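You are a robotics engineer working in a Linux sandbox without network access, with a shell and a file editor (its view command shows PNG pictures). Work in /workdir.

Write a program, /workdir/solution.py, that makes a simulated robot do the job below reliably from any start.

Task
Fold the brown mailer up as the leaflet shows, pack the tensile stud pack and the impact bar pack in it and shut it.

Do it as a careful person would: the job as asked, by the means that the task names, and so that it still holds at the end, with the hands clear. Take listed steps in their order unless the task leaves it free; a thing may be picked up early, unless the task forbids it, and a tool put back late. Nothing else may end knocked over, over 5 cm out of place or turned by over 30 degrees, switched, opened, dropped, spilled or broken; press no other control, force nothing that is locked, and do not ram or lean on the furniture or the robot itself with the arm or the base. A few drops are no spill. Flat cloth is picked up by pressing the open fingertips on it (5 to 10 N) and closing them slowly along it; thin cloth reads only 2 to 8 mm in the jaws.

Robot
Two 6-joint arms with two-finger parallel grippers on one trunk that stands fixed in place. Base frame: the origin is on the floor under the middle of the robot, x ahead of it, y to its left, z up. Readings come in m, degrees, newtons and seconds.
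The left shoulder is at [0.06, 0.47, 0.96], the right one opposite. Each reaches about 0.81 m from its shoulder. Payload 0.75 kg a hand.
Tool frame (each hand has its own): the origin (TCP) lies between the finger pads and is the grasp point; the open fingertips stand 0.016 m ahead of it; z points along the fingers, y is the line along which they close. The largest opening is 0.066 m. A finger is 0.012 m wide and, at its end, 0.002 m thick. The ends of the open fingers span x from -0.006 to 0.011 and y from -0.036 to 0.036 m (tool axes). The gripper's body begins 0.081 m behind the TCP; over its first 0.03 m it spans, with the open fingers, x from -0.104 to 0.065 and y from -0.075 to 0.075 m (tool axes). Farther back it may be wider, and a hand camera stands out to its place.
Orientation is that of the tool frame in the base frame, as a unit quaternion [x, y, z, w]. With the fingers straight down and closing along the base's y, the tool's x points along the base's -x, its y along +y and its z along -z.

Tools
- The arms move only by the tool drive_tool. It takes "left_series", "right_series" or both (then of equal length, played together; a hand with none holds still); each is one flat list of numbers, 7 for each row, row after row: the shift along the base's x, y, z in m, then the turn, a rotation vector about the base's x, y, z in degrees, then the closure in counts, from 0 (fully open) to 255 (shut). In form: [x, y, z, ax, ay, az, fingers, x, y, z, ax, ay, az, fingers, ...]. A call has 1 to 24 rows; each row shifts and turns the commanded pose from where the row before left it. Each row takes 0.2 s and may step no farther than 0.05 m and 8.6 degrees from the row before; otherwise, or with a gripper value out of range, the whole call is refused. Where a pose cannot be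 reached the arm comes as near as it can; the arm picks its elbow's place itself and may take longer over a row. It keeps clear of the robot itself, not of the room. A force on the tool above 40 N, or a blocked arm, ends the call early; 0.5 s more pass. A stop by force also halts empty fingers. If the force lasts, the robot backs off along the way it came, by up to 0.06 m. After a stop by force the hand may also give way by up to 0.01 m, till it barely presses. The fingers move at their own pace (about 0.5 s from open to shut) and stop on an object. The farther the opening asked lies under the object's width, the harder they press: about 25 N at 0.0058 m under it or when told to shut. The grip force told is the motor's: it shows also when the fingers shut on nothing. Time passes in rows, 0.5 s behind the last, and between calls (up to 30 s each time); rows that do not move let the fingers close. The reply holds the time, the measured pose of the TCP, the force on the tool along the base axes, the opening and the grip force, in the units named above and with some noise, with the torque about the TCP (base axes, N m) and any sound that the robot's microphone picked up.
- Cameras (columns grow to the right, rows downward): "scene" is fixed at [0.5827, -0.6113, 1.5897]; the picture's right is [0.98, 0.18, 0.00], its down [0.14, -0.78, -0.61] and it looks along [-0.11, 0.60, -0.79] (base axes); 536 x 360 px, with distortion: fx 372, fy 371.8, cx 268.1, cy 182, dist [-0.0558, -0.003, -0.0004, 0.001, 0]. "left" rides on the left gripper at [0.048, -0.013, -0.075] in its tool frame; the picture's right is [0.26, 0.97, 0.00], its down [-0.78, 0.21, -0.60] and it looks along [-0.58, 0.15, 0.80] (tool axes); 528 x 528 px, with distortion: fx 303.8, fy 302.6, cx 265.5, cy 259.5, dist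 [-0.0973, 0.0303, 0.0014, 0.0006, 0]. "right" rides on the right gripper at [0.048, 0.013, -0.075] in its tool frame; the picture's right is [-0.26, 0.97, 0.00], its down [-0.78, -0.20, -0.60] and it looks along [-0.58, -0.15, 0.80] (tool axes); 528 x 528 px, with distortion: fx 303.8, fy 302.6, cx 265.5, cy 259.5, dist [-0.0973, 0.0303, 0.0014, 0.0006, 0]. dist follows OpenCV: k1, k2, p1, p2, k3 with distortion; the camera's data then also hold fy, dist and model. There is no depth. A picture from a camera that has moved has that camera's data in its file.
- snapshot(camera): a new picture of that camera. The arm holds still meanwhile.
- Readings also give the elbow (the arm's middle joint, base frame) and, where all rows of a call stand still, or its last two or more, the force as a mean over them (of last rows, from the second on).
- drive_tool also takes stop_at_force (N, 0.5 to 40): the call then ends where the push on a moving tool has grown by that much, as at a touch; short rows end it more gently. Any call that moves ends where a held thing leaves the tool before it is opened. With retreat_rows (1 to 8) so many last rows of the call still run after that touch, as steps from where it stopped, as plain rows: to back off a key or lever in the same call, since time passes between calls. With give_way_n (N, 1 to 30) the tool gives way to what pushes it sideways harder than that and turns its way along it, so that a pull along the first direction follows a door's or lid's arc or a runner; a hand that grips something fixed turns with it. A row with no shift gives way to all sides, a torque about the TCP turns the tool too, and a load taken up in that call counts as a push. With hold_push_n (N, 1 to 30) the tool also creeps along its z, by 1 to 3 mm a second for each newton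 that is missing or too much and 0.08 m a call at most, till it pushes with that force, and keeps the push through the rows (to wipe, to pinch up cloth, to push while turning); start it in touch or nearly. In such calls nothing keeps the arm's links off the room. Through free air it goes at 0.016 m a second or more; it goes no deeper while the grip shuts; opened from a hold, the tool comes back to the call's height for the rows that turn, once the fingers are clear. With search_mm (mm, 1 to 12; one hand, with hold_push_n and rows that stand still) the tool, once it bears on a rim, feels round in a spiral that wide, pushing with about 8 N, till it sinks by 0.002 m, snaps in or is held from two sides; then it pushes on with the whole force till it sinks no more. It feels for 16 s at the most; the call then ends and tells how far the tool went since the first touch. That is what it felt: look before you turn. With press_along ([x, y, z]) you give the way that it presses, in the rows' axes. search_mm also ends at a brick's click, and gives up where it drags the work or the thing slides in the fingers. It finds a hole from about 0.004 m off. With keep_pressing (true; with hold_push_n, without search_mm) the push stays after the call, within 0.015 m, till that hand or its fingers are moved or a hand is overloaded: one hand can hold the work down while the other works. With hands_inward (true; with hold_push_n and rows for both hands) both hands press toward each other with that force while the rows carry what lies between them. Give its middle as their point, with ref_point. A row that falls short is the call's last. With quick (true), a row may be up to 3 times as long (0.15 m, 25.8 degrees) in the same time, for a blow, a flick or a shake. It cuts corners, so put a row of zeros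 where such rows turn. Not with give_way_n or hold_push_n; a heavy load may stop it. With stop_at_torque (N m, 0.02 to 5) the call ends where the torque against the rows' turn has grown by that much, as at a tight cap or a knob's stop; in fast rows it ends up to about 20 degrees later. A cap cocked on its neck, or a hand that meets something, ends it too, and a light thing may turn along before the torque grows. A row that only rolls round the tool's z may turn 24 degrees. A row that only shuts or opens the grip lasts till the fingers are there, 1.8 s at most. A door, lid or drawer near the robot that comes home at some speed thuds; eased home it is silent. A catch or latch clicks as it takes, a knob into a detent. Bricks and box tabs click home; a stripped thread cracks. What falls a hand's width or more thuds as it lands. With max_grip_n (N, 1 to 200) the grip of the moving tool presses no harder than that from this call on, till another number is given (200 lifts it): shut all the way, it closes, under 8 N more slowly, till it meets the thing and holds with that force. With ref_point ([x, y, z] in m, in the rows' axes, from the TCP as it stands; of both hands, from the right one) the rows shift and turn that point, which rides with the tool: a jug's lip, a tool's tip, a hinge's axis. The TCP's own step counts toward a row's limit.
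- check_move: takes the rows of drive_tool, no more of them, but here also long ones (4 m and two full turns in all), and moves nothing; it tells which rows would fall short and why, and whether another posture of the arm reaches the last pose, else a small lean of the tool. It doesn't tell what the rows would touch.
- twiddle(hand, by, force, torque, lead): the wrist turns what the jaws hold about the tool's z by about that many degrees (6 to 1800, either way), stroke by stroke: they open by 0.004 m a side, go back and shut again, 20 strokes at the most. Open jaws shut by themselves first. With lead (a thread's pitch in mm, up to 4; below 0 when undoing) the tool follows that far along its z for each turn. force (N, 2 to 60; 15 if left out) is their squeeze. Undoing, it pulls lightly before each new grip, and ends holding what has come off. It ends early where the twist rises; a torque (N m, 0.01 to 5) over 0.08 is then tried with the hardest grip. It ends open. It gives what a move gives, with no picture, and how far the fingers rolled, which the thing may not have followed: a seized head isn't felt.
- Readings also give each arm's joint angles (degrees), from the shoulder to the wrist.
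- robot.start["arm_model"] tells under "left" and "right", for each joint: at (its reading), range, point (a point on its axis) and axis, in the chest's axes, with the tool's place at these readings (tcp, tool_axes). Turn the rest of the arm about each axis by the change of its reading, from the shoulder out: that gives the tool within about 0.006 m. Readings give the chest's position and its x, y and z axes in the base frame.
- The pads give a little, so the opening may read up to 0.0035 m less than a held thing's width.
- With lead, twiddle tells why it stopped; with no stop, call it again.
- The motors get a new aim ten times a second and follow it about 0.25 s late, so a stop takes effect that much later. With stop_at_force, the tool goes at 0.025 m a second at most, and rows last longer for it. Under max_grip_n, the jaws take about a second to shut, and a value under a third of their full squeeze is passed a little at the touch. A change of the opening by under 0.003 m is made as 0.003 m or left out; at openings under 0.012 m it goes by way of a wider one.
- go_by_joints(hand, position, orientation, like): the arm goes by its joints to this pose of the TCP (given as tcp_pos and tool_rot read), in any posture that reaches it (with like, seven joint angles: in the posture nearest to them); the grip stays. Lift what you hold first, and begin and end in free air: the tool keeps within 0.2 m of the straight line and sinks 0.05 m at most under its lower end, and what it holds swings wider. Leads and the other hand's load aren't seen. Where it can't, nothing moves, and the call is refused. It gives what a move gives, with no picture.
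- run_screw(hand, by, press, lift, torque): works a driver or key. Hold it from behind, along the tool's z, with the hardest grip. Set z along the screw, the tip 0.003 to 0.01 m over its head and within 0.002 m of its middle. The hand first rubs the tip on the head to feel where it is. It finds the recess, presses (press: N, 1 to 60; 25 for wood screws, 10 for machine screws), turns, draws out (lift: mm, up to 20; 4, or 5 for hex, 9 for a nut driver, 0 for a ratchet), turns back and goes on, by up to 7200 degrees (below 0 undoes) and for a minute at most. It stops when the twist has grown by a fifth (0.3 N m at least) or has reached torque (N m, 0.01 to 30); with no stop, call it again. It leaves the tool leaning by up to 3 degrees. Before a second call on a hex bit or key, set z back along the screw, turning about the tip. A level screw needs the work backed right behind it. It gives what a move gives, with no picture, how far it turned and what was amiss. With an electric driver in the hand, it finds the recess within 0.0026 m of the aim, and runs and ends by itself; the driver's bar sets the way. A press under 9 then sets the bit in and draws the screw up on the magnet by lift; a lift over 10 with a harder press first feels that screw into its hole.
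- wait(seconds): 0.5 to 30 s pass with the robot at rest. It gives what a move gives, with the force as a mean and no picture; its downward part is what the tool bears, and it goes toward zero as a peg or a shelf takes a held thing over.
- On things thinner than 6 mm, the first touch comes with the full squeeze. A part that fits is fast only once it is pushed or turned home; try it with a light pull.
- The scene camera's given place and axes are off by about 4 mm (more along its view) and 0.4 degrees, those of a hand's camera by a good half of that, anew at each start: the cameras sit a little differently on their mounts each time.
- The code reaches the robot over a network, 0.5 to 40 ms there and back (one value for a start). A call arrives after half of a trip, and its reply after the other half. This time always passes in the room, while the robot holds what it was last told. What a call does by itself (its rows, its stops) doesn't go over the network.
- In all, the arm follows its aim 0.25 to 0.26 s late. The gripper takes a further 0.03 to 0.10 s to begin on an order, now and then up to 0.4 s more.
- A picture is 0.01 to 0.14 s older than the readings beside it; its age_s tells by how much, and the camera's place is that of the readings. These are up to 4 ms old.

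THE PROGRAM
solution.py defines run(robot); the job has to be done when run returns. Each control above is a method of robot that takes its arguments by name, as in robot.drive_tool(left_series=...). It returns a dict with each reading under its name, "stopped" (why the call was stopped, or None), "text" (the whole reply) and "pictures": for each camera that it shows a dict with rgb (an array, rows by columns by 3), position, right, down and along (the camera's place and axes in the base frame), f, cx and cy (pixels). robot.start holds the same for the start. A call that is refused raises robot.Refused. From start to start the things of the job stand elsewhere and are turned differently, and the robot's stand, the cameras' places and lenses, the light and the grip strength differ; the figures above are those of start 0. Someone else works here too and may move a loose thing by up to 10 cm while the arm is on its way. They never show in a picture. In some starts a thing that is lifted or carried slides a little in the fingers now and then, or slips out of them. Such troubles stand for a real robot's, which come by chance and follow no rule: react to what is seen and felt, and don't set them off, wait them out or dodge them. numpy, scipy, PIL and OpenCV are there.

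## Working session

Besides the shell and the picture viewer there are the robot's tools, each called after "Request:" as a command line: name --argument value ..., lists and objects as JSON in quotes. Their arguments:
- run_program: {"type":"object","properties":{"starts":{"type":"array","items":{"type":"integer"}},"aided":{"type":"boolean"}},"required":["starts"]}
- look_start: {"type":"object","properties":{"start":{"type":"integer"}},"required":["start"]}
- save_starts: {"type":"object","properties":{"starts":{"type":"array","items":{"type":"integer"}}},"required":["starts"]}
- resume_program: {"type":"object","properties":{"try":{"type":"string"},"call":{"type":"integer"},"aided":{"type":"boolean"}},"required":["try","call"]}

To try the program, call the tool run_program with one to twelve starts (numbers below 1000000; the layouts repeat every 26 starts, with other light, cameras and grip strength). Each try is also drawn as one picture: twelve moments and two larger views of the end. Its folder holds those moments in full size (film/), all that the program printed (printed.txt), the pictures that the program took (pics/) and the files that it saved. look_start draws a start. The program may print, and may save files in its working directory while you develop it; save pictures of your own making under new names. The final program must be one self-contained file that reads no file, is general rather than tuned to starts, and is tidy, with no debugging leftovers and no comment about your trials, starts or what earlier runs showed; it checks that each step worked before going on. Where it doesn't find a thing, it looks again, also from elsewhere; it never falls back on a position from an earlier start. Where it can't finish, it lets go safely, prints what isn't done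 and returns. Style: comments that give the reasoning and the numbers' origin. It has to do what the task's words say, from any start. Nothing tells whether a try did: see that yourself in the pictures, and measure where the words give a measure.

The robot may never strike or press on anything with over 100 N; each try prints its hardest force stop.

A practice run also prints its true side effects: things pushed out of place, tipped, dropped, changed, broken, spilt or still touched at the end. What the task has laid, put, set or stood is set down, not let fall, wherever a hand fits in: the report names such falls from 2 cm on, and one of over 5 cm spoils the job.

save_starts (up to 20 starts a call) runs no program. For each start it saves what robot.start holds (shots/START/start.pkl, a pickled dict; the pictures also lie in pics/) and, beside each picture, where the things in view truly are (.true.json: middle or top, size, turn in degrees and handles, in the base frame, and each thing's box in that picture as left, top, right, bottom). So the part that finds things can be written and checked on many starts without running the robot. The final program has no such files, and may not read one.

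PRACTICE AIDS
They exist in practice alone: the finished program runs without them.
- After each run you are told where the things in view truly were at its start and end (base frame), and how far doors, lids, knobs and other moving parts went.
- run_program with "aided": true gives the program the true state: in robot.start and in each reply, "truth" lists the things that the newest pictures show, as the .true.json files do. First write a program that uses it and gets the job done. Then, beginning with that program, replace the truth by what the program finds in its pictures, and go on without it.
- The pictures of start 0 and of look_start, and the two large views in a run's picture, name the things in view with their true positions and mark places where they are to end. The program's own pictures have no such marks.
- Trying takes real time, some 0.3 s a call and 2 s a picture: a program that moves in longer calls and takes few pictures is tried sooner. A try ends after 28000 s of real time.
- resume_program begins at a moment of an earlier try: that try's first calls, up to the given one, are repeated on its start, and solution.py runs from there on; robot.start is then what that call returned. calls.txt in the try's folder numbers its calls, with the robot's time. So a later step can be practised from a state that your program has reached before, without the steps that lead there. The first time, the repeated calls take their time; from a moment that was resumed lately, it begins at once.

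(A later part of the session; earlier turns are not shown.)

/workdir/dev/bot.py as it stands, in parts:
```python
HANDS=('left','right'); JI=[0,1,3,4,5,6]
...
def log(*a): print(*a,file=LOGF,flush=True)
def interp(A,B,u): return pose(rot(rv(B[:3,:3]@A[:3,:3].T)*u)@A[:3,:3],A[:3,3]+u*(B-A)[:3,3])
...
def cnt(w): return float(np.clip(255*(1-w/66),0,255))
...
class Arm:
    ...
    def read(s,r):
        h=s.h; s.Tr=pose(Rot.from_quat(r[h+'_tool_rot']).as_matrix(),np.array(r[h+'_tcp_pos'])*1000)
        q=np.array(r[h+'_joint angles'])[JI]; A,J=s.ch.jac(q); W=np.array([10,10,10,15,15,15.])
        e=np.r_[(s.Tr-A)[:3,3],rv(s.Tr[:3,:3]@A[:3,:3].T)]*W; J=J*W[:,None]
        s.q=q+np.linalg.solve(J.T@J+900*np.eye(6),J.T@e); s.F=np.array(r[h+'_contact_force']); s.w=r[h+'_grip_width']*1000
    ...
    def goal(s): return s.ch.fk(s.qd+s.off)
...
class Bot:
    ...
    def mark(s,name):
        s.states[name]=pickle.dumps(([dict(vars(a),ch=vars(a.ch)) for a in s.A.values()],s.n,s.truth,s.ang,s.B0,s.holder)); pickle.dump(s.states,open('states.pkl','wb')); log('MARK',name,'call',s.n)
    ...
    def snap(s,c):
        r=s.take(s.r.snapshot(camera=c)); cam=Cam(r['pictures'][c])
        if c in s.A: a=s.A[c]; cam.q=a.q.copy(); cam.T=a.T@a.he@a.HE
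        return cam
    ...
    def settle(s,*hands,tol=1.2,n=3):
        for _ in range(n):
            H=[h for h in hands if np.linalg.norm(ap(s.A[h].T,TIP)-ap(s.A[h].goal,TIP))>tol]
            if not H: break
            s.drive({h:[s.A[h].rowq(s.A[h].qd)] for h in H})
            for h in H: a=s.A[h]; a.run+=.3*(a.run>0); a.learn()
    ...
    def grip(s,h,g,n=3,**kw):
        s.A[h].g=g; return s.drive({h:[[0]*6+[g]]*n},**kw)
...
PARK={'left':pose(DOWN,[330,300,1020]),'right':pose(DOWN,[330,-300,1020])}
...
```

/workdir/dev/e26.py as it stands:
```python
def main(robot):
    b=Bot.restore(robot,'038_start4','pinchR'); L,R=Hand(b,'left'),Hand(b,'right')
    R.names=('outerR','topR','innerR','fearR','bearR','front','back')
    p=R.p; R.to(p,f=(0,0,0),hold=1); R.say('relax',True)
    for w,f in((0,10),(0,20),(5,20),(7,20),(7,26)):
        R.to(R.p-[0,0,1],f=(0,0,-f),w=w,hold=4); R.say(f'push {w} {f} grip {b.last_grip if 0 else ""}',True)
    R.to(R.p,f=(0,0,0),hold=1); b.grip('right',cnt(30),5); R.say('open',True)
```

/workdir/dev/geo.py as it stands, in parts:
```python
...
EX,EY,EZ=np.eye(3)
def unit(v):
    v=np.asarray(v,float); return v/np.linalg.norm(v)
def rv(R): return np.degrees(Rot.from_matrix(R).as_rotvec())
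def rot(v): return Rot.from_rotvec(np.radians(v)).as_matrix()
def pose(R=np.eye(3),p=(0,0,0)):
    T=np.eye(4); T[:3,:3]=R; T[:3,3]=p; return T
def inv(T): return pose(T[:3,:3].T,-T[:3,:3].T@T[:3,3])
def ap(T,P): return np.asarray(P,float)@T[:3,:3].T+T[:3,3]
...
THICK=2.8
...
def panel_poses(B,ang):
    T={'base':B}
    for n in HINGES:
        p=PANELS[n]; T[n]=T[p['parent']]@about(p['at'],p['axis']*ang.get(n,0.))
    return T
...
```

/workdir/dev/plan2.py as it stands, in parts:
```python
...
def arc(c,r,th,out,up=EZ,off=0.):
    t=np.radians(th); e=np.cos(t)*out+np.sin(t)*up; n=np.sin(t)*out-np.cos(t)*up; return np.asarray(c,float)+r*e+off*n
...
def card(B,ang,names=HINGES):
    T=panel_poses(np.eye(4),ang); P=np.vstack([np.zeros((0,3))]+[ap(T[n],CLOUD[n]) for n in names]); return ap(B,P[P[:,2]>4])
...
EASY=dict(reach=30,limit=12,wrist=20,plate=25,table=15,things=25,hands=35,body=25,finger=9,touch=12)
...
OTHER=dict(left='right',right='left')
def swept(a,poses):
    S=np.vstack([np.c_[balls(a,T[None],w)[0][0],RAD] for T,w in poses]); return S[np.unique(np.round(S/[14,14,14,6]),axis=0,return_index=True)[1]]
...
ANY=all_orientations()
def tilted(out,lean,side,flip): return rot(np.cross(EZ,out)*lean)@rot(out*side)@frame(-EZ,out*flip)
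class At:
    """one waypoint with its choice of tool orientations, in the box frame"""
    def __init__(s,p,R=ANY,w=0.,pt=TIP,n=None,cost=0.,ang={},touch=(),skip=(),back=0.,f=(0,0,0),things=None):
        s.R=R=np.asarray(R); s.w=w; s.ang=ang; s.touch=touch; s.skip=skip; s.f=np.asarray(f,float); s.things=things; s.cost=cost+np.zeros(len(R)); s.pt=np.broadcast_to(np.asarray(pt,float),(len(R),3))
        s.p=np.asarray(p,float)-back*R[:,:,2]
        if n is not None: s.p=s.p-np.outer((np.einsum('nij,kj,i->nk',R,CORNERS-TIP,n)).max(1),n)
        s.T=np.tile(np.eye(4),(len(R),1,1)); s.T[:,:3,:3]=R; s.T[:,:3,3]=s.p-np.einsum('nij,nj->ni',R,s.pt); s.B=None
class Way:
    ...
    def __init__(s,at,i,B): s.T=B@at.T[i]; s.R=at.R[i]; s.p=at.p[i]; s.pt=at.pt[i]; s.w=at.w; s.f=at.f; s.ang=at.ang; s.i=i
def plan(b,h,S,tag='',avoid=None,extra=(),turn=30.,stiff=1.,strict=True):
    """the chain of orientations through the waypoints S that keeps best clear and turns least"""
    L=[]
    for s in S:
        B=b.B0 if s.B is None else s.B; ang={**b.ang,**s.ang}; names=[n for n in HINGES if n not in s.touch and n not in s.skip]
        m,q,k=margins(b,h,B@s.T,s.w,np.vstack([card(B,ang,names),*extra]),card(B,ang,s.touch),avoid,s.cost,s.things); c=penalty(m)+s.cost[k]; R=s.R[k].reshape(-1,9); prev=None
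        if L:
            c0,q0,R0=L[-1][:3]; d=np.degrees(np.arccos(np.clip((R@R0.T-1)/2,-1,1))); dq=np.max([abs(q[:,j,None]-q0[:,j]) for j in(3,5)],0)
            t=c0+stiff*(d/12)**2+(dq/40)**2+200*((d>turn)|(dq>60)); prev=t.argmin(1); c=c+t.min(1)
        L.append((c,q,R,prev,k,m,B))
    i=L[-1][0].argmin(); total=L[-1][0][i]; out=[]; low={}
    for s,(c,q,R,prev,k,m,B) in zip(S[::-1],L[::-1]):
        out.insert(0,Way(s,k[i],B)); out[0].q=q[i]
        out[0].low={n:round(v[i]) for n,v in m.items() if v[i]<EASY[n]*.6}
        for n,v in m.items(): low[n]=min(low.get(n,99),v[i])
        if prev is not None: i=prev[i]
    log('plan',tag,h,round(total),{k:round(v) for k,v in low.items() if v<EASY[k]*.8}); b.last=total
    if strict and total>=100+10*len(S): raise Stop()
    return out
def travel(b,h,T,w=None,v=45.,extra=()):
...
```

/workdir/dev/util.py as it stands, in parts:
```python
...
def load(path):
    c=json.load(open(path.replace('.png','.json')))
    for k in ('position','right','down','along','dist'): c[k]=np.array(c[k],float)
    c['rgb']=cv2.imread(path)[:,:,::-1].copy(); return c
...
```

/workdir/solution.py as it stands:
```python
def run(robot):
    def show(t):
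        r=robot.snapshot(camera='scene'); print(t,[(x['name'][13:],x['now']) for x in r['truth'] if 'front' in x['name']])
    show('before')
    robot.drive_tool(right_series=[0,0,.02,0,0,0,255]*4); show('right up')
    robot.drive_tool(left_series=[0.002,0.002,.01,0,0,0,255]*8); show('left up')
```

Request:
resume_program --try "037_start4" --call 135 --aided true

```text
start 4: the program ran to its end; ended at 259 s after 5 calls; force stops 0; side effects: none; picture: runs/044_start4/film.png
truly, at the start (base frame, m): brown mailer middle [0.371, 0.027, 0.741], turned -53.0 degrees; tensile stud pack middle [0.647, -0.148, 0.756], turned -17.0 degrees; brown mailer inside top [0.375, 0.029, 0.743], turned -53.0 degrees; impact bar pack middle [0.62, -0.24, 0.756], turned -17.0 degrees; brown mailer left outer wall middle [0.294, 0.129, 0.741], turned to 0.0 degrees (shut 90.0, open 0.0); brown mailer left wall top middle [0.274, 0.155, 0.741], turned to 0.0 degrees (shut 90.0, open 0.0); brown mailer left front ear middle [0.226, 0.07, 0.741], turned to -0.0 degrees (shut 90.0, open 0.0); brown mailer left inner wall middle [0.255, 0.181, 0.741], turned to 0.0 degrees (shut 90.0, open 0.0); brown mailer left back ear middle [0.369, 0.179, 0.741], turned to 0.0 degrees (shut 90.0, open 0.0); brown mailer front wall middle [0.299, -0.028, 0.741], turned to 0.0 degrees (shut 90.0, open 0.0); brown mailer back wall middle [0.444, 0.082, 0.741], turned to -0.0 degrees (shut 90.0, open 0.0); brown mailer left lid wing middle [0.451, 0.223, 0.741], turned to 0.0 degrees (shut 90.0, open 0.0); brown mailer lid middle [0.515, 0.136, 0.741], turned to -0.0 degrees (shut 90.0, open 0.0); brown mailer right outer wall middle [0.449, -0.075, 0.741], turned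 to 0.0 degrees (shut 90.0, open 0.0); brown mailer right front ear middle [0.374, -0.125, 0.741], turned to -0.0 degrees (shut 90.0, open 0.0); brown mailer right back ear middle [0.517, -0.016, 0.741], turned to 0.0 degrees (shut 90.0, open 0.0)
truly, at the end (base frame, m): brown mailer middle [0.366, 0.047, 0.741], turned -44.0 degrees; tensile stud pack middle [0.647, -0.148, 0.756], turned -17.0 degrees; brown mailer inside top [0.369, 0.05, 0.743], turned -44.0 degrees; impact bar pack middle [0.62, -0.24, 0.756], turned -17.0 degrees; brown mailer back wall middle [0.417, 0.1, 0.769], turned to 66.9 degrees (shut 90.0, open 0.0); brown mailer front wall middle [0.323, 0.003, 0.771], turned to 91.0 degrees (shut 90.0, open 0.0); brown mailer lid middle [0.455, 0.14, 0.837], turned to -23.8 degrees (shut 90.0, open 0.0); brown mailer right back ear middle [0.507, 0.018, 0.765], turned to -11.5 degrees (shut 90.0, open 0.0); brown mailer right outer wall middle [0.458, -0.042, 0.742], turned to 0.0 degrees (shut 90.0, open 0.0); brown mailer right lid wing middle [0.534, 0.065, 0.838], turned to 0.3 degrees (shut 90.0, open 0.0); brown mailer right front ear middle [0.395, -0.09, 0.77], turned to -39.2 degrees (shut 90.0, open 0.0); brown mailer left back ear middle [0.332, 0.188, 0.765], turned to -11.5 degrees (shut 90.0, open 0.0); brown mailer right wall top middle [0.482, -0.065, 0.742], turned to -0.0 degrees (shut 90.0, open 0.0); brown mailer left outer wall middle [0.274, 0.136, 0.742], turned to 0.1 degrees (shut 90.0, open 0.0); brown mailer left lid wing middle [0.378, 0.216, 0.838], turned to -0.1 degrees (shut 90.0, open 0.0); brown mailer left front ear middle [0.228, 0.072, 0.77], turned to -38.6 degrees (shut 90.0, open 0.0)
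truly, parts that move: brown mailer left outer wall turns from 90 (shut) to 0 (open) degrees: 0 at the start, 0 to 0.3 on the way, 0.1 at the end; brown mailer left wall top turns from 90 (shut) to 0 (open) degrees: 0 at the start, 0 to 0 on the way, 0 at the end; brown mailer left front ear turns from 90 (shut) to 0 (open) degrees: -0 at the start, -78.9 to -0 on the way, -38.6 at the end; brown mailer left inner wall turns from 90 (shut) to 0 (open) degrees: 0 at the start, 0 to 0 on the way, 0 at the end; brown mailer left back ear turns from 90 (shut) to 0 (open) degrees: 0 at the start, -12.9 to 0 on the way, -11.5 at the end; brown mailer front wall turns from 90 (shut) to 0 (open) degrees: 0 at the start, 0 to 161.9 on the way, 91 at the end; brown mailer back wall turns from 90 (shut) to 0 (open) degrees: -0 at the start, -0 to 72.2 on the way, 66.9 at the end; brown mailer left lid wing turns from 90 (shut) to 0 (open) degrees: 0 at the start, -0.1 to 0 on the way, -0.1 at the end
before [('front wall', 135.8), ('right front ear', -39.3), ('left front ear', -38.8)]
right up [('front wall', 135.8), ('right front ear', -39.3), ('left front ear', -38.8)]
left up [('front wall', 91.0), ('right front ear', -39.2), ('left front ear', -38.6)]
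```

```bash
cd /workdir
for d in 025 027; do cut -c1-190 runs/${d}_start4/log.txt; done; grep -h "R[0-9]\|end\|behind" runs/035_start4/log.txt | cut -c1-170 | head -24; cut -c1-230 runs/036_start4/log.txt | head -16
```

```text
32 push l tip [-30.5 259.7   7.1] err [0.7 0.7 2.7] P [ 2.3 -3.3 -5.7] box [ 0.  0. -0.] -53.0 0 back=0.0 lid=-0.0 tuck=-0.0
33 lift l tip [-32.2 235.  104.4] err [-0.9  7.   1.3] P [ 0.  -4.9 -4.3] box [ 0.  0. -0.] -53.0 0 back=12.7 lid=15.2 tuck=5.0
34 rest l tip [-32.5 271.9  74.7] err [-1.3  0.4 -1.1] P [ 0.6  0.  -0.6] box [0. 0. 1.] -53.0 0 back=-0.0 lid=0.3 tuck=0.4
MARK r1 call 34
35 behind l tip [-27.  300.2   3.6] err [ 3.6 -4.9  0.9] P [-0.   1.6  2.5] box [ 0.  0. -0.] -53.0 0 back=-0.0 lid=0.3 tuck=0.4
[-35.   292.59   1.27] 0.3141494587910054 8
36 sweep 20 l tip [-30.3 281.7  70.3] err [0.3 1.8 0.7] P [-2.1 -3.7  0.7] box [0. 0. 1.] -53.0 0 back=9.6 lid=10.0 tuck=2.3
37 sweep 50 l tip [-32.3 215.  165.9] err [-1.8  5.  -0.9] P [-0.1 -1.2  0.5] box [0. 0. 1.] -53.0 0 back=33.2 lid=17.6 tuck=4.5
38 sweep 90 l tip [-30.1  66.4 221. ] err [0.3 1.6 0.3] P [-0.5 -0.4  0.4] box [0. 0. 1.] -53.0 0 back=75.6 lid=16.4 tuck=4.4
40 slid l tip [-30.2  68.8  44.8] err [ 0.2  8.1 -0.8] P [-0.8 -2.3  0. ] box [ 0.  0. -0.] -53.0 0 back=81.7 lid=5.1 tuck=1.4
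MARK slid call 40
41 fold 110 l tip [-29.7  65.1  44.2] err [ 0.7 16.2  0.9] P [-0.5 -4.7 -1.7] box [0. 0. 1.] -53.0 0 back=86.2 lid=5.1 tuck=1.4
43 fold 130 l tip [-31.1  54.4  34.2] err [-0.7 19.6 -1.6] P [-1.  -5.7 -0.7] box [ 0.  0. -0.] -53.0 0 back=102.6 lid=4.6 tuck=1.4?
44 fold 145 l tip [-29.2  55.   28. ] err [ 1.2 28.6  0.9] P [-0.4 -8.1 -2. ] box [-1. -1. -0.] -53.0 0 back=103.8 lid=2.9 tuck=1.4?
45 fold 160 l tip [-27.9  56.4  19.3] err [ 2.5 35.8  2.6] P [ -0.3 -10.2  -3.6] box [-1. -1. -0.] -53.0 0 back=105.6 lid=0.1 tuck=1.4?
47 fold 172 l tip [-24.   58.2  13.2] err [ 6.4 40.2  5.8] P [  1.8 -11.   -6.4] box [-1. -1. -0.] -53.0 0 back=104.8 lid=1.2 tuck=1.4?
48 back l tip [-31.   84.4  39.7] err [-0.6  0.3 -1. ] P [-1.1 -0.1  2. ] box [-1. -1. -0.] -53.0 0 back=73.7 lid=5.3 tuck=1.4
50 end l tip [-31.9 182.7  48.2] err [-1.5  0.9 -1.5] P [-0.  -0.2  1.2] box [-1. -1. -0.] -53.0 0 back=52.7 lid=5.3 tuck=1.4
MARK back call 50
41 fold 95 l tip [-30.4  56.6  47.2] err [ 0.  -4.  -0.4] P [-0.7 -4.1 -0.8] box [0. 0. 1.] -53.0 0 back=96.2 lid=5.1 tuck=1.4
42 fold 105 l tip [-29.7  48.2  47.2] err [ 0.7 -4.1  0.8] P [-0.9 -7.1 -2.9] box [ 0.  0. -0.] -53.0 0 back=106.0 lid=-0.5 tuck=1.4
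43 fold 115 l tip [-31.   42.7  43.2] err [-0.5 -1.7 -0.6] P [ -0.  -10.2  -5.7] box [ 0.  0. -0.] -53.0 0 back=113.4 lid=-11.4 tuck=1.1
44 fold 125 l tip [-30.8  37.4  40.8] err [-0.3  0.4  1. ] P [ 0.9 -9.9 -9. ] box [-1. -1. -0.] -53.0 0 back=120.6 lid=-21.9 tuck=0.7
45 fold 135 l tip [-30.7  28.6  34.3] err [-0.3 -1.8 -0.3] P [-0.4 -7.6 -7.4] box [-1. -1. -0.] -53.0 0 back=134.4 lid=-41.1 tuck=-0.1
47 fold 145 l tip [-30.6  26.3  32.2] err [-0.2  1.5  3.9] P [  4.1  -7.1 -13. ] box [-1. -1. -0.] -53.0 0 back=137.8 lid=-45.6 tuck=-0.3
48 fold 160 l tip [-30.6  23.2  28.3] err [-0.2  4.4 11. ] P [  8.4  -5.7 -19.9] box [-1. -1. -0.] -53.0 0 back=144.1 lid=-53.5 tuck=-0.7
  ODD 49 ['stops so far: 1, the hardest at 40 N', 'stopped in row 2 (left hand): the force on the tool passed its limit at 40 N (the readings are from after the stop); the commanded pose is 
STOP 49 stopped in row 2 (left hand): the force on the tool passed its limit at 40 N (the readings are from after the stop); the commanded pose is now the measured one
50 fold 172 l tip [-31.2  23.   28.1] err [0. 0. 0.] P [0. 0. 0.] box [-1. -1. -0.] -53.0 0 back=145.0 lid=-54.6 tuck=-0.8
  ODD 51 ['stops so far: 1, the hardest at 40 N']
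51 back l tip [-24.3  85.2  49.2] err [6.2 0.3 6.6] P [-3.1  0.5  3.3] box [-1. -1. -0.] -53.0 0 back=92.4 lid=-21.8 tuck=-0.8
  ODD 52 ['stops so far: 1, the hardest at 40 N']
53 end l tip [-25.3 183.7  56.7] err [5.1 1.8 7. ] P [-3.  -0.4  2.9] box [-1. -1. -0.] -53.0 0 back=72.7 lid=-21.8 tuck=-0.8
MARK back call 53
132 behind w=0 r tip [127.8  96.8  12.6] err [ 0.9 -0.3  0.4] P [-0.1 -0.5 -0.9] box [ 0.  0. -1.] -69.0 0 bearR=-1.5 back=69.6
133 bearR0 w=0 r tip [133.6  68.1  20.9] err [-4.4 -4.2 -0.7] P [ 1.2 -0.8  2.2] box [ 0.  0. -1.] -69.0 0 bearR=23.1 back=74.6
134 bearR1 w=0 r tip [133.8  53.2  28.7] err [-1.2 -1.8  0.6] P [0.1 0.6 0.9] box [ 0.  0. -1.] -69.0 0 bearR=36.3 back=74.6
135 bearR2 w=0 r tip [122.6  39.   34.2] err [-1.9 -1.5  0.6] P [ 0.8 -0.3  0.9] box [ 0.  0. -1.] -69.0 0 bearR=56.0 back=74.7
136 bearR3 w=0 r tip [109.1  30.3  36.2] err [ 0.7 -1.3 -0.7] P [ 0.1  0.5 -0.2] box [ 0.  0. -1.] -69.0 0 bearR=78.5 back=74.7
137 bearR4 w=0 r tip [91.2 27.  34.9] err [ 1.4 -2.9 -2.7] P [-0.9  2.3 -2.7] box [ 0.  0. -1.] -69.0 0 bearR=102.7 back=70.0
138 bearR5 w=0 r tip [72.4 32.7 32.4] err [ 0.2 -2.9 -3.1] P [ 2.7 -1.8  1.5] box [ 0.  0. -1.] -69.0 0 bearR=128.5 back=69.0
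139 bearR6 w=0 r tip [62.4 44.4 27.5] err [ 3.6 -3.5 -3.3] P [ 3.1 -2.2  2.4] box [-1.  0. -1.] -69.0 0 bearR=148.5 back=68.6
140 bearR7 w=0 r tip [59.3 52.8 25.2] err [ 4.9 -3.1 -2.6] P [ 5.  -5.8  6.2] box [-1.  0. -1.] -69.0 0 bearR=160.7 back=68.5
142 bearR8 w=0 r tip [55.  55.1 24.7] err [ 1.8 -4.2 -1.7] P [ 4.5 -5.5  6.4] box [-1.  0. -1.] -69.0 0 bearR=165.3 back=68.5
145 end w=0 r tip [141.2  28.2 105. ] err [-2.2 -3.4 -1.9] P [0.2 1.5 0.1] box [-1.  0. -1.] -69.0 0 bearR=86.2 back=68.5
148 behind w=0 r tip [ 120.8 -100.8   17.1] err [ 0.3 -0.9 -0.6] P [-0.3 -0.3 -3. ] box [-1.  0. -1.] -69.0 0 fearR=-17.4 front=78.4
149 fearR0 w=0 r tip [137.3 -74.2  22.6] err [0.7 2.2 0.8] P [ 0.   0.7 -0.1] box [-1.  0. -1.] -69.0 0 fearR=7.3 front=78.8
150 fearR1 w=0 r tip [135.1 -58.2  24.8] err [-2.3 -0.2 -0.1] P [0.3 1.3 1.7] box [-1.  0. -1.] -69.0 0 fearR=24.3 front=81.0
151 fearR2 w=0 r tip [128.5 -40.4  29. ] err [-1.7  0.6  1.1] P [ 1.4 -0.4  5.3] box [-1.  0. -1.] -69.0 0 fearR=43.9 front=83.1
152 fearR3 w=0 r tip [116.  -26.3  33.3] err [-0.3  2.3  3.3] P [ 1.4 -2.   4.7] box [-1.  0. -1.] -69.0 0 fearR=68.6 front=83.2
153 fearR4 w=0 r tip [ 98.4 -23.3  33.1] err [-0.1 -0.1  2.1] P [ 1.3 -2.3  5. ] box [-1.  0. -1.] -69.0 0 fearR=92.1 front=80.4
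154 fearR5 w=0 r tip [ 78.5 -26.8  32.6] err [-1.4 -1.1  2. ] P [ 3.1 -4.   7.7] box [-1.  0. -1.] -69.0 0 fearR=117.8 front=77.8
155 fearR6 w=0 r tip [ 64.9 -35.6  30.8] err [0.6 0.  2. ] P [ 2.9 -3.6  8.8] box [-1.  0. -1.] -69.0 0 fearR=138.0 front=77.8
156 fearR7 w=0 r tip [ 56.5 -49.6  29. ] err [2.1 1.3 2.8] P [ 4.  -5.2 12.1] box [-1.  0. -1.] -69.0 0 fearR=158.5 front=77.8
158 fearR8 w=0 r tip [ 55.4 -52.7  28.7] err [2.2 1.7 3.1] P [ 2.4 -3.  13.1] box [-1.  0. -1.] -69.0 0 fearR=162.8 front=77.8
161 end w=0 r tip [150.  -27.3  99.5] err [-1.3  1.3 -0.5] P [ 1.7 -1.5  4.4] box [-1.  0. -1.] -69.0 0 fearR=85.2 front=77.8
choose side right (0, -1) {'hands': 25}
182 under w=0 r tip [223.3   0.5   3.4] err [-0.3  0.5  1.3] P [-0.8  2.4 -2.8] box [-2.  2. -1.] -68.0 0 outerR=-0.0 topR=17.8 innerR=-1.4 fearR=85.1 bearR=86.1 front=77.8 back=68.5
183 lift0 w=0 r tip [215.5  -0.3   2.9] err [-2.1 -0.3  0.8] P [-2.8  0.5 -2.5] box [-2.  2. -1.] -68.0 0 outerR=-0.0 topR=17.7 innerR=-0.6 fearR=85.1 bearR=86.1 front=77.8 back=68.5
184 lift1 w=0 r tip [193.9  -0.1  43.1] err [-7.  -0.1  2.2] P [-1.2  0.6 -0.6] box [-2.  2. -1.] -68.0 0 outerR=8.6 topR=35.9 innerR=7.2 fearR=85.1 bearR=86.1 front=77.8 back=68.5
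185 lift2 w=0 r tip [169.8  -0.6  70.4] err [-5.3 -0.6  1.4] P [-1.4  0.9 -1.2] box [-2.  2. -1.] -68.0 0 outerR=22.0 topR=41.2 innerR=9.2 fearR=85.1 bearR=86.1 front=77.8 back=68.5
186 up0 w=0 r tip [142.2  -0.7  88.4] err [-0.3 -0.7  0.3] P [-1.9  0.5 -1.5] box [-2.  2. -1.] -68.0 0 outerR=39.9 topR=43.2 innerR=9.6 fearR=85.1 bearR=86.1 front=77.8 back=68.5
187 up1 w=7 r tip [121.8  -2.3  90.3] err [-0.1 -2.3 -1.8] P [-1.7  0.3 -2.3] box [-2.  2. -1.] -68.0 0 outerR=58.3 topR=39.1 innerR=8.3 fearR=85.1 bearR=86.1 front=77.8 back=68.5
188 up2 w=26 r tip [102.8  -2.1  88.8] err [-1.8 -2.1 -1. ] P [ 0.5 -2.2 -1.6] box [-2.  2. -1.] -68.0 0 outerR=75.1 topR=38.1 innerR=7.8 fearR=85.4 bearR=86.1 front=77.8 back=68.5
190 up3 w=44 r tip [90.4 -3.  81.5] err [ 1.7 -3.  -1.3] P [ 2.2 -4.8  0.5] box [-2.  2. -1.] -68.0 0 outerR=89.0 topR=37.3 innerR=7.4 fearR=89.9 bearR=93.1? front=77.8 back=68.5
191 up4 w=56 r tip [85.8 -3.4 72.2] err [ 3.3 -3.4 -0. ] P [ 2.1 -5.3 -2.1] box [-2.  2. -1.] -68.0 0 outerR=91.9 topR=47.4 innerR=11.0 fearR=98.0 bearR=93.1? front=77.8 back=68.5
192 up5 w=59 r tip [82.  -3.5 63.6] err [ 3.5 -3.5  0.5] P [ 1.6 -4.7 -4.8] box [-2.  2. -1.] -68.0 0 outerR=93.0 topR=43.1 innerR=32.9 fearR=103.8 bearR=93.1? front=77.8 back=68.6
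194 up6 w=56 r tip [79.7 -3.6 54.3] err [ 3.3 -3.6  0.9] P [ 2.4 -6.1 -6.1] box [-2.  2. -1.] -68.0 0 outerR=94.2 topR=32.5 innerR=62.8 fearR=110.1 bearR=102.5 front=77.8 back=68.8
MARK overR call 194
196 down0 w=48 r tip [74.1  0.4 51. ] err [-4.8  0.4  8.9] P [ 3.1 -3.7 -2.2] box [-2.  2. -1.] -68.0 0 outerR=93.9 topR=26.0 innerR=76.2 fearR=109.2 bearR=100.5 front=77.8 back=68.9
197 down1 w=42 r tip [75.   0.5 49.3] err [-6.4  0.5 14.5] P [ 4.9 -5.  -7.3] box [-2.  2. -1.] -68.0 0 outerR=92.5 topR=19.4 innerR=89.9 fearR=101.3 bearR=96.3 front=77.8 back=68.9
199 down2 w=39 r tip [75.9  0.3 48.7] err [-9.   0.3 19.9] P [  6.7  -5.7 -14.7] box [-2.  2. -1.] -68.0 0 outerR=91.6 topR=14.8 innerR=98.4 fearR=96.6 bearR=93.7 front=77.8 back=69.0
```

```bash
cd /workdir && python3 - <<'E'
s=open('dev/plan2.py').read()
s=s.replace("def plan(b,h,S,tag='',avoid=None,extra=(),turn=30.,stiff=1.,strict=True):","def plan(b,h,S,tag='',avoid=None,extra=(),turn=30.,stiff=1.,strict=True,same=False):")
s=s.replace("t=c0+stiff*(d/12)**2+(dq/40)**2+200*((d>turn)|(dq>60)); prev","t=c0+200*(dq>60)+(1e4*(k[:,None]!=L[-1][4]) if same else stiff*(d/12)**2+(dq/40)**2+200*(d>turn)); prev")
s=s.replace("f=(0,0,0),things=None):","f=(0,0,0),things=None,B=None):").replace("s.pt); s.B=None","s.pt); s.B=B")
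s=s.replace("log('plan',tag,h,round(total),{k:round(v) for k,v in low.items() if v<EASY[k]*.8}); b.last=total","b.last=total-sum(s.cost[w.i] for s,w in zip(S,out))*0; b.low={k:round(v) for k,v in low.items() if v<EASY[k]*.6}\n    if tag: log('plan',tag,h,round(total),b.low)")
open('dev/plan2.py','w').write(s)
E
cat > dev/ops.py <<'E'
V=lambda *a:np.array(a,float); O=np.zeros(3); I4=np.eye(4)
def face(ang,name,u,v,off=THICK/2):
    """point on a panel's outer face, and the direction that folds it; u,v are the flat blank's coordinates"""
    T=panel_poses(I4,ang)[name]; return ap(T,[u,v,-off]),T[:3,2]
def rest(top): return max(.56*(top-10),top-72,0)
def low_corner(R,y):
    C=np.array([(x,y,16.) for x in(0,9.5)]); z=C@R[2]; return C[z<z.min()+.3].mean(0)
SIDES=[(d,f) for d in range(-45,46,9) for f in(1,-1)]; SIDECOST=np.array([(d/30)**2 for d,f in SIDES])
def jaws(p,out,lean,w,face=.5,low=False,**k):
    """jaws along out; face>0: the outer finger's pad, face<0: the inner finger's back"""
    R=[tilted(out,lean,d,f) for d,f in SIDES]; y=[f*np.sign(face)*(w/2+abs(face)) for d,f in SIDES]
    return At(p,R,w,[low_corner(r,v) if low else (4.5,v,16) for r,v in zip(R,y)],cost=SIDECOST,**k)
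def volume(b,h,W): return swept(b.A[h],[(w.T,w.w) for w in W])
def ear_way(b,name,top=170,r=43,h=26):
    sx=1 if name[-1]=='R' else -1; sy=1 if name[0]=='b' else -1; wall='back' if sy>0 else 'front'; f0=b.ang[name]
    def at(t,gap=0,**k):
        ang={name:t}; p,n=face({**b.ang,**ang},name,sx*(94.9+r),sy*(61.5+h))
        return At(p-n*gap,n=n,ang=ang,f=n*1.4*(gap==0),**k)
    return [at(f0,14,back=60),at(f0,14,back=25),at(f0,14)]+[at(t,touch=(name,)) for t in np.r_[np.linspace(f0+12,top-8,8),top]]
def hold_way(b,spots,lean=45,**k):
    tilt=np.degrees(np.arccos(-ANY[:,2,2])); i=tilt<lean+1
    R=np.tile(ANY[i],(len(spots),1,1)); p=np.repeat([(x,y,1.4) for x,y,*_ in spots],i.sum(),0); c=np.concatenate([(tilt[i]/30)**2+sum(s[2:]) for s in spots])
    return [At(p,R,n=-EZ,cost=c,back=z,**k) for z in(70,30,0)]
def pry_way(b,c,out,r,top,names):
    e=c+out*r-EZ*1.4; J=lambda p,**k:jaws(p,out,8,66,1,True,skip=names,**k)
    return [J(e+EZ*70),J(e-out*6+EZ*9),J(e+out*6),J(arc(c,r,top,out))]
def front_way(b,x,t0):
    c=V(x,-61.5,0); out=-EY; e=arc(c,58.9,t0,out); p=V(x,e[1]-4,max(e[2]-14,2)); N=('front','fearL','fearR'); J=lambda p,l,w,t,**k:jaws(p,out,l,w,.5,True,ang={'front':t},skip=N[:1],**k)
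    S=[J(p+EZ*70,14,62,t0),J(p,14,62,t0)]
    for t,l,w in((t0+5,15,62),(35,17,60),(50,20,56),(65,20,50),(80,20,44),(95,20,36),(110,20,28),(122,18,20),(133,15,14)):
        S.append(J(arc(c,58.9,t,out,off=1.4)-arc(O,np.interp(t,[95,130],[13,10]),max(90-l,t),out),l,w,t,f=arc(O,4.3,max(t,80)+90,out)))
    for t,f in PRESS: S.append(J(arc(c,49,t,out,off=1.4),12,14,t,f=press_force(t,f,out)))
    return S
PRESS=((142,6),(150,11),(156,16),(160,20))
def press_force(t,f,out): return unit(arc(O,.4,t+90,out)-.6*EZ)*f
def back_way(b,x):
    c=V(x,61.5,0); out=EY; N=('back','lid','tuck','wingL','wingR'); J=lambda p,l,t,**k:jaws(p,out,l,0,-2,True,ang={'back':t},skip=N,**k)
    S=[J(V(x,300,70),12,0),J(V(x,300,6),12,0),J(V(x,300,-1.4),12,0),J(V(x,291,-1.4),12,0,f=(0,-3,-1))]
    for t in(4,10,20,30,42,55,70,85):
        l=np.interp(t,[15,70],[12,45]); f=110-l; S.append(J(arc(c,229,t,out,off=1.4)-arc(O,np.interp(t,[4,20,50],[3,8,14]),min(f,t+50) if t<f else t,out),l,t,f=-arc(O,np.interp(t,[30,55],[3.5,0]),t,out)))
    S+=[J(arc(c,140,88,out,off=1.4),45,88)]+[J(arc(c,49,t,out,off=1.4),l,t,f=arc(O,4.5,t+90,out)) for t,l in((92,45),(105,42),(120,35),(133,28))]
    for t,f in PRESS: S.append(J(arc(c,49,t,out,off=1.4),20,t,f=press_force(t,f,out)))
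    return S
def side_way(b,k):
    sx=1 if k=='R' else -1; out=sx*EX; N=('outer'+k,'top'+k,'inner'+k); C=V(sx*98.3,0,0); o0,t0,i0=[b.ang[n] for n in N]; skip=N+('fear'+k,'bear'+k)
    def chain(o,t,i,d,off=0.): return arc(C+arc(O,59.1,o,out)+arc(O,6.7,o+t,out),d,o+t+i,out,off=off)
    def tip(o,t,i,l,m):
        d=o+t+i; f=110-l; return chain(o,t,i,57.6,1.4)-arc(O,m,f,out) if d<f else chain(o,t,i,57.6-m,1.4)
    J=lambda p,l,w,**k:jaws(p,out,l,w,-2,skip=skip,**k); p=tip(o0,t0,i0,27,15); p[2]=max(p[2],1)
    S=[J(p+out*8+EZ*70,27,0),J(p+out*8,27,0),J(p,27,0,f=-out*3)]
    for o,t,l,w,m,f in((12,t0+8,30,0,15,-out*3+EZ),(27,32,36,0,16,-out*2.5+EZ*.5),(45,38,40,0,18,None),(60,38,38,8,20,None),(75,38,32,26,20,None),(90,38,25,44,20,None)):
        S.append(J(tip(o,t,i0+8,l,m),l,w,f=arc(O,1.6,max(o+t+i0+8,110-l)+90,out) if f is None else f))
    for t,l,w,m in((50,20,56,19),(65,16,58,18),(80,12,56,18)): S.append(J(tip(92,t,10,l,m),l,w,f=arc(O,2.5,t+192,out)))
    for i,l in((25,8),(40,4),(55,0),(68,0),(78,0)):
        p=chain(91,86,i,40,1.4); S.append(J(p,l,(103-sx*p[0])/np.cos(np.radians(l))-2))
    return S
class Hand:
    def __init__(s,b,h): s.b=b; s.h=h; s.a=b.A[h]; s.names=()
    def T(s,p,R=None): R=s.R if R is None else R; return s.b.B0@pose(R,np.asarray(p,float)-R@s.a.pt)
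    @property
    def p(s): return s.b.tip(s.h)
    @property
    def R(s): return (inv(s.b.B0)@s.a.goal)[:3,:3]
    @property
    def aim(s): return ap(inv(s.b.B0)@s.a.goal,s.a.pt)
    @property
    def F(s): return s.b.B0[:3,:3].T@s.a.force
    @property
    def other(s): return Hand(s.b,OTHER[s.h])
    def go(s,*W,**k): return s.b.go(**{s.h:list(W)},**k)
    def to(s,p,f=None,w=None,v=40,free=False,**k): return s.go((s.T(p),f,w),v=v,free=free,**k)
    def say(s,t,snap=False):
        if snap: s.b.snap('scene')
        s.b.say(t+f' w={s.a.w:.0f}',*s.names,hands=[s.h])
    def plan(s,S,tag='',**k): return plan(s.b,s.h,S,tag,**k)
    def follow(s,W,v=50,w=30,free=False,loaded=True,**k):
        s.a.pt=W[-1].pt; return s.go(*[(x.T,x.f*loaded,x.w) for x in W],v=v,w=w,free=free,**k)
    def arrive(s,W):
        s.a.pt=W[0].pt; travel(s.b,s.h,W[0].T,W[0].w)
        if len(W)>1: s.follow(W[1:],80,free=True); s.b.settle(s.h)
    def trace(s,W,fmax=10,gain=.8,v=40,w=25,tag='',snap=(),x=O):
        """the load that the model lacks is learnt from the joints' deflection"""
        for i,k in enumerate(W):
            t=k.f+x; t=t*min(1,fmax/(np.linalg.norm(t)+1e-9)); s.a.pt=k.pt
            s.go((k.T,t,k.w),v=v,w=w,free=False); x=t-k.f+gain*(s.F-t)
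            if tag: s.say(f'{tag}{i}',i in snap)
        return x
    def leave(s,d=None):
        if s.b.holder and s.b.holder[0]==s.h: s.b.holder=None
        d=-70*s.R[:,2] if d is None else V(*d); s.go((s.T(s.aim),O,None),s.T(s.aim+unit(d)*15),s.T(s.aim+d),v=80)
    def home(s): travel(s.b,s.h,PARK[s.h])
    def hold(s,spots,avoid,f=16,extra=(),**k):
        W=s.plan(hold_way(s.b,spots,**k),'hold',avoid=avoid,extra=extra,same=True); s.arrive(W[:2]); p=W[-1].p
        s.to(p+EZ*6,free=True,v=60); s.b.settle(s.h); s.to(p,v=25); s.to(p,f=-EZ*f,hold=1); s.b.holder=(s.h,f); s.say('hold')
    def pry(s,W,c,out,r,top,fn,ft):
        """friction lift: open jaws, the outer finger's pad on the edge, r from the hinge point c"""
        s.arrive(W[:2]); e=c+out*r-EZ*1.4
        s.to(e-out*6+EZ*2.8,f=(0,0,-2),v=20,hold=1); e[2]=s.p[2]-2.8; s.say('top')
        s.go((s.T(e-out*6+EZ*7),O,None),s.T(e+out*5+EZ*7),v=30,free=False); s.to(e+out*5,f=(0,0,-1),v=15,hold=1)
        s.to(e-out*1.5,f=-out*ft*.6-EZ*1.5,v=15,hold=1); e=s.p; s.to(e,f=-out*ft-EZ*1,hold=1); e=s.p; s.say('push'); c=e-out*r
        s.go(*[(s.T(arc(c,r,t,out)),-arc(O,ft*np.interp(t,[25,50],[1,.6]),t,out)+arc(O,fn*min(1,t/12),t+90,out),None) for t in np.linspace(4,top,6)],v=45,free=False)
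        d=s.p-c; s.say(f'pry r={np.hypot(d@out,d[2]):.1f}')
        s.go(*[(s.T(arc(c,r+d,t,out)),O,None) for d,t in((3,top-5),(12,top*.6))],v=40,free=False); s.leave((0,0,70)); s.say('pried',True)
    def press_wall(s,W,c,out):
        s.other.leave(); s.other.home()
        for k in W: s.follow([k],v=25,hold=1); s.say(f'press read {np.linalg.norm(s.a.F):.0f}')
        s.say('pressed',True)
    def back(s,x=-35):
        b=s.b; s.names=('back','lid','bearL'); W=s.plan(back_way(b,x),'back',avoid=(),same=True)
        s.other.hold([(x+dx,y,abs(dx)/30+(y+105)/40) for dx in(0,30,60,95) for y in(-105,-80,-45,-15)],volume(b,s.h,W[:-4]),14,extra=[card(b.B0,{'back':t},('lid','tuck','wingL','wingR')) for t in(100,115)])
        s.arrive(W[:2]); s.follow(W[2:4],v=15,hold=1); s.say('push'); s.follow(W[4:8],v=60); s.say('lift'); s.follow(W[8:13],v=80); s.say('up'); s.follow(W[13:14],v=70); s.trace(W[14:-4],fmax=12,tag='fold',snap=(2,))
        s.press_wall(W[-4:],V(x,61.5,0),EY); s.follow([W[i] for i in(-3,-5,-6,-7,-8)],loaded=False); s.leave(s.R[:,2]*-50+[0,50,0]); s.say('end',True)
    def front(s,x=38):
        b=s.b; s.names=('front','fearR'); c=V(x,-61.5,0); out=-EY
        P=s.plan(pry_way(b,c,out,58.9,51,('front',)),'pry',avoid=(),same=True); W=s.plan(front_way(b,x,20),'front',avoid=(),same=True)
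        s.other.hold([(x+dx,y,abs(dx)/15) for dx in(0,-15,-30,-50) for y in(22,30)],volume(b,s.h,P+W[:-4]),20,extra=[card(b.B0,{**b.ang,'front':t},('front',)) for t in(120,140)])
        s.pry(P,c,out,58.9,51,3.4,15); b.mark('pried')
        W=s.plan(front_way(b,x,b.ang['front']),'front',avoid=(),same=True); s.arrive(W[:2]); s.trace(W[2:-4],fmax=12,tag='sweep',snap=(8,))
        s.press_wall(W[-4:],c,out); s.follow([W[i] for i in(-3,-5,-6,-7,-8,-9)],loaded=False); s.leave((0,-10,70)); s.say('end',True)
    def ear(s,name,W):
        s.names=(name,'back' if name[0]=='b' else 'front'); s.arrive(W[:3]); s.follow(W[3:-3],v=60); s.trace(W[-3:],fmax=4,tag=name,snap=(2,))
        s.follow(W[-2:-7:-1],v=70,loaded=False); s.leave(); s.say('end',True)
    def ears(s):
        b=s.b; k=s.h[0].upper(); sx=1 if k=='R' else -1; N=('bear'+k,'fear'+k); W=[]; a0=dict(b.ang)
        for n in N: W.append(s.plan(ear_way(b,n),n,avoid=())); b.ang[n]=90
        b.ang=a0; s.other.hold([(-sx*x,0,(x-30)/30) for x in(30,50,70)],volume(b,s.h,W[0]+W[1]),12)
        s.ear(N[0],W[0]); s.ear(N[1],s.plan(ear_way(b,N[1]),N[1]))
    def side(s):
        b=s.b; k=s.h[0].upper(); sx=1 if k=='R' else -1; out=sx*EX; s.names=N=('outer'+k,'top'+k,'inner'+k)
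        if sum(b.ang[n] for n in N)<12:
            s.pry(s.plan(pry_way(b,out*157.4,out,64.3,51,N),'pry',same=True),out*157.4,out,64.3,51,2.2,11); b.mark('pried'+k)
        s.names=N+('fear'+k,'bear'+k,'front','back'); W=s.plan(side_way(b,k),'side',same=True)
        s.arrive(W[:2]); s.follow(W[2:5],v=30); s.say('lift'); s.trace(W[5:12],fmax=6,tag='up',snap=(3,6),v=30,w=20); b.mark('over'+k)
        s.trace(W[12:],fmax=8,tag='down',snap=(0,2,4),v=20,w=12); b.mark('down'+k)
        b.grip(s.h,255,4); s.say('pinch',True); b.mark('pinch'+k); b.grip(s.h,cnt(26)); s.say('open'); s.leave((0,0,90)); s.say('end',True)
def shift(b,target,n=9):
    B=b.B0; H={h:Hand(b,h) for h in HANDS}; k=int(max(np.linalg.norm(ap(target,(x,0,0))-ap(B,(x,0,0))) for x in(-128,128))/25)+1
    Bs=[interp(B,target,u) for u in np.linspace(0,1,k+1)]; W={}; avoid=()
    for h,sx in(('left',-1),('right',1)):
        spots=[(sx*x,y,abs(x-128)/30+abs(y)/40) for x in(30,70,128,185) for y in(-30,0,30)]; at=lambda X,i:hold_way(b,spots,B=X)[i]
        W[h]=plan(b,h,[at(B,0),at(B,2),at(Bs[k//2],2),at(target,2),at(target,0)],'shift',avoid=avoid,same=True); avoid=swept(b.A[h],[(w.T,0) for w in W[h][:2]])
    G={}; P={}
    for h,s in H.items():
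        s.arrive(W[h][:1]); P[h]=p=W[h][1].p; s.to(p+EZ*6,free=True,v=70); b.settle(h); s.to(p,v=25); s.to(p,f=(0,0,-n),hold=1); G[h]=inv(B)@s.T((*p[:2],s.p[2]))
    x={h:np.zeros(3) for h in H}
    for X0,X in zip(Bs,Bs[1:]):
        W={}
        for h,s in H.items():
            d=B[:3,:3].T@(ap(X,P[h])-ap(X0,P[h])); f=.35*n*d/max(np.linalg.norm(d),4)+x[h]-EZ*n
            W[h]=[(interp(X0,X,.15)@G[h],f,None),(X@G[h],f,None)]
        b.go(**W,v=40,free=False)
        for h,s in H.items(): x[h]=np.clip(x[h]+.5*(s.F-B[:3,:3].T@s.a.f)*[1,1,0],-2,2)
    b.say('shift')
    for h,s in H.items(): s.a.qd=s.a.q.copy()
    b.go(**{h:[(s.a.goal,(0,0,-n),None),(s.a.goal,(0,0,0),None),s.a.goal@pose(p=[0,0,-15]),s.a.goal@pose(p=[0,0,-70])] for h,s in H.items()},v=80)
    b.snap('scene'); b.B0=b.B(); D=inv(target)@b.B0; log('shifted',D[:2,3],rv(D[:3,:3])[2])
def surroundings(b,B,packs):
    R=rot([0,0,-45]); m=ap(B,[0,86,0]); b.mat=pose(R,m); c=np.mean(packs,0)
    b.things={'leaflet':(b.mat@pose(p=[0,320,130]),V(300,100,135)),'board':(pose(R,[*c[:2],752]),V(100,100,14))}
def run(robot):
    try: main(robot)
    except Stop: log('STOPPED')
E
cat > b.sh <<'E'
cat /workdir/dev/geo.py /workdir/dev/bot.py /workdir/dev/plan2.py /workdir/dev/ops.py /workdir/dev/$1.py > /workdir/solution.py
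E
ls shots/4 shots/4/pics; python3 - <<'E'
import json,glob
for f in sorted(glob.glob('/workdir/shots/4/pics/*scene.true.json')):
    for t in json.load(open(f))[:4]: print(t)
E
cat dev/util.py dev/maps2.py
```

```text
shots/4:
pics
start.pkl

shots/4/pics:
000_left.json
000_left.png
000_left.true.json
000_right.json
000_right.png
000_right.true.json
000_scene.json
000_scene.png
000_scene.true.json
import cv2, numpy as np, json
def load(path):
    c=json.load(open(path.replace('.png','.json')))
    for k in ('position','right','down','along','dist'): c[k]=np.array(c[k],float)
    c['rgb']=cv2.imread(path)[:,:,::-1].copy(); return c
def proj(c,P):
    Q=(P-c['position'])@np.array([c['right'],c['down'],c['along']]).T
    x=Q[...,0]/Q[...,2]; y=Q[...,1]/Q[...,2]; r=x*x+y*y; k1,k2,p1,p2,k3=c['dist']
    s=1+k1*r+k2*r*r+k3*r**3
    return np.stack([c['f']*(x*s+2*p1*x*y+p2*(r+2*x*x))+c['cx'],c['fy']*(y*s+p1*(r+2*y*y)+2*p2*x*y)+c['cy']],-1)
import sys; sys.path.insert(0,'/workdir/dev'); sys.path.insert(0,'/workdir')
from util import *; from mont import mont
ims=[]; s=0.003; k=.70711
for i in range(26):
    c=load(f'shots/{i}/pics/000_scene.png')
    us=np.arange(-.2,.8,s); vs=np.arange(.85,.05,-s)
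    U,V=np.meshgrid(us,vs); uv=proj(c,np.stack([k*(U+V),k*(V-U),0*U+0.74],-1)).astype(np.float32)
    im=cv2.remap(c['rgb'][:,:,::-1],uv[...,0],uv[...,1],cv2.INTER_CUBIC)
    im=np.clip(im*(130/im.mean()),0,255).astype(np.uint8)
    P=lambda u,v:(int((u+.2)/s),int((.85-v)/s)); W=lambda x,y:P(k*(x-y),k*(x+y))
    for u in np.arange(-.1,.8,.1):
        for v in np.arange(.1,.85,.1): cv2.drawMarker(im,P(u,v),(255,0,0) if (round(u*10)%4 or round(v*10)%4) else (0,0,255),0,4)
    cv2.line(im,W(.18,.6),W(.18,-.5),(255,255,0))
    cv2.putText(im,str(i),(3,16),0,.6,(0,255,255),2); ims.append(im)
cv2.imwrite('view/b.png',mont(ims[:12],4,1.4)); cv2.imwrite('view/c.png',mont(ims[12:],4,1.4))Traceback (most recent call last):
  File "<stdin>", line 3, in <module>
KeyError: slice(None, 4, None)
```

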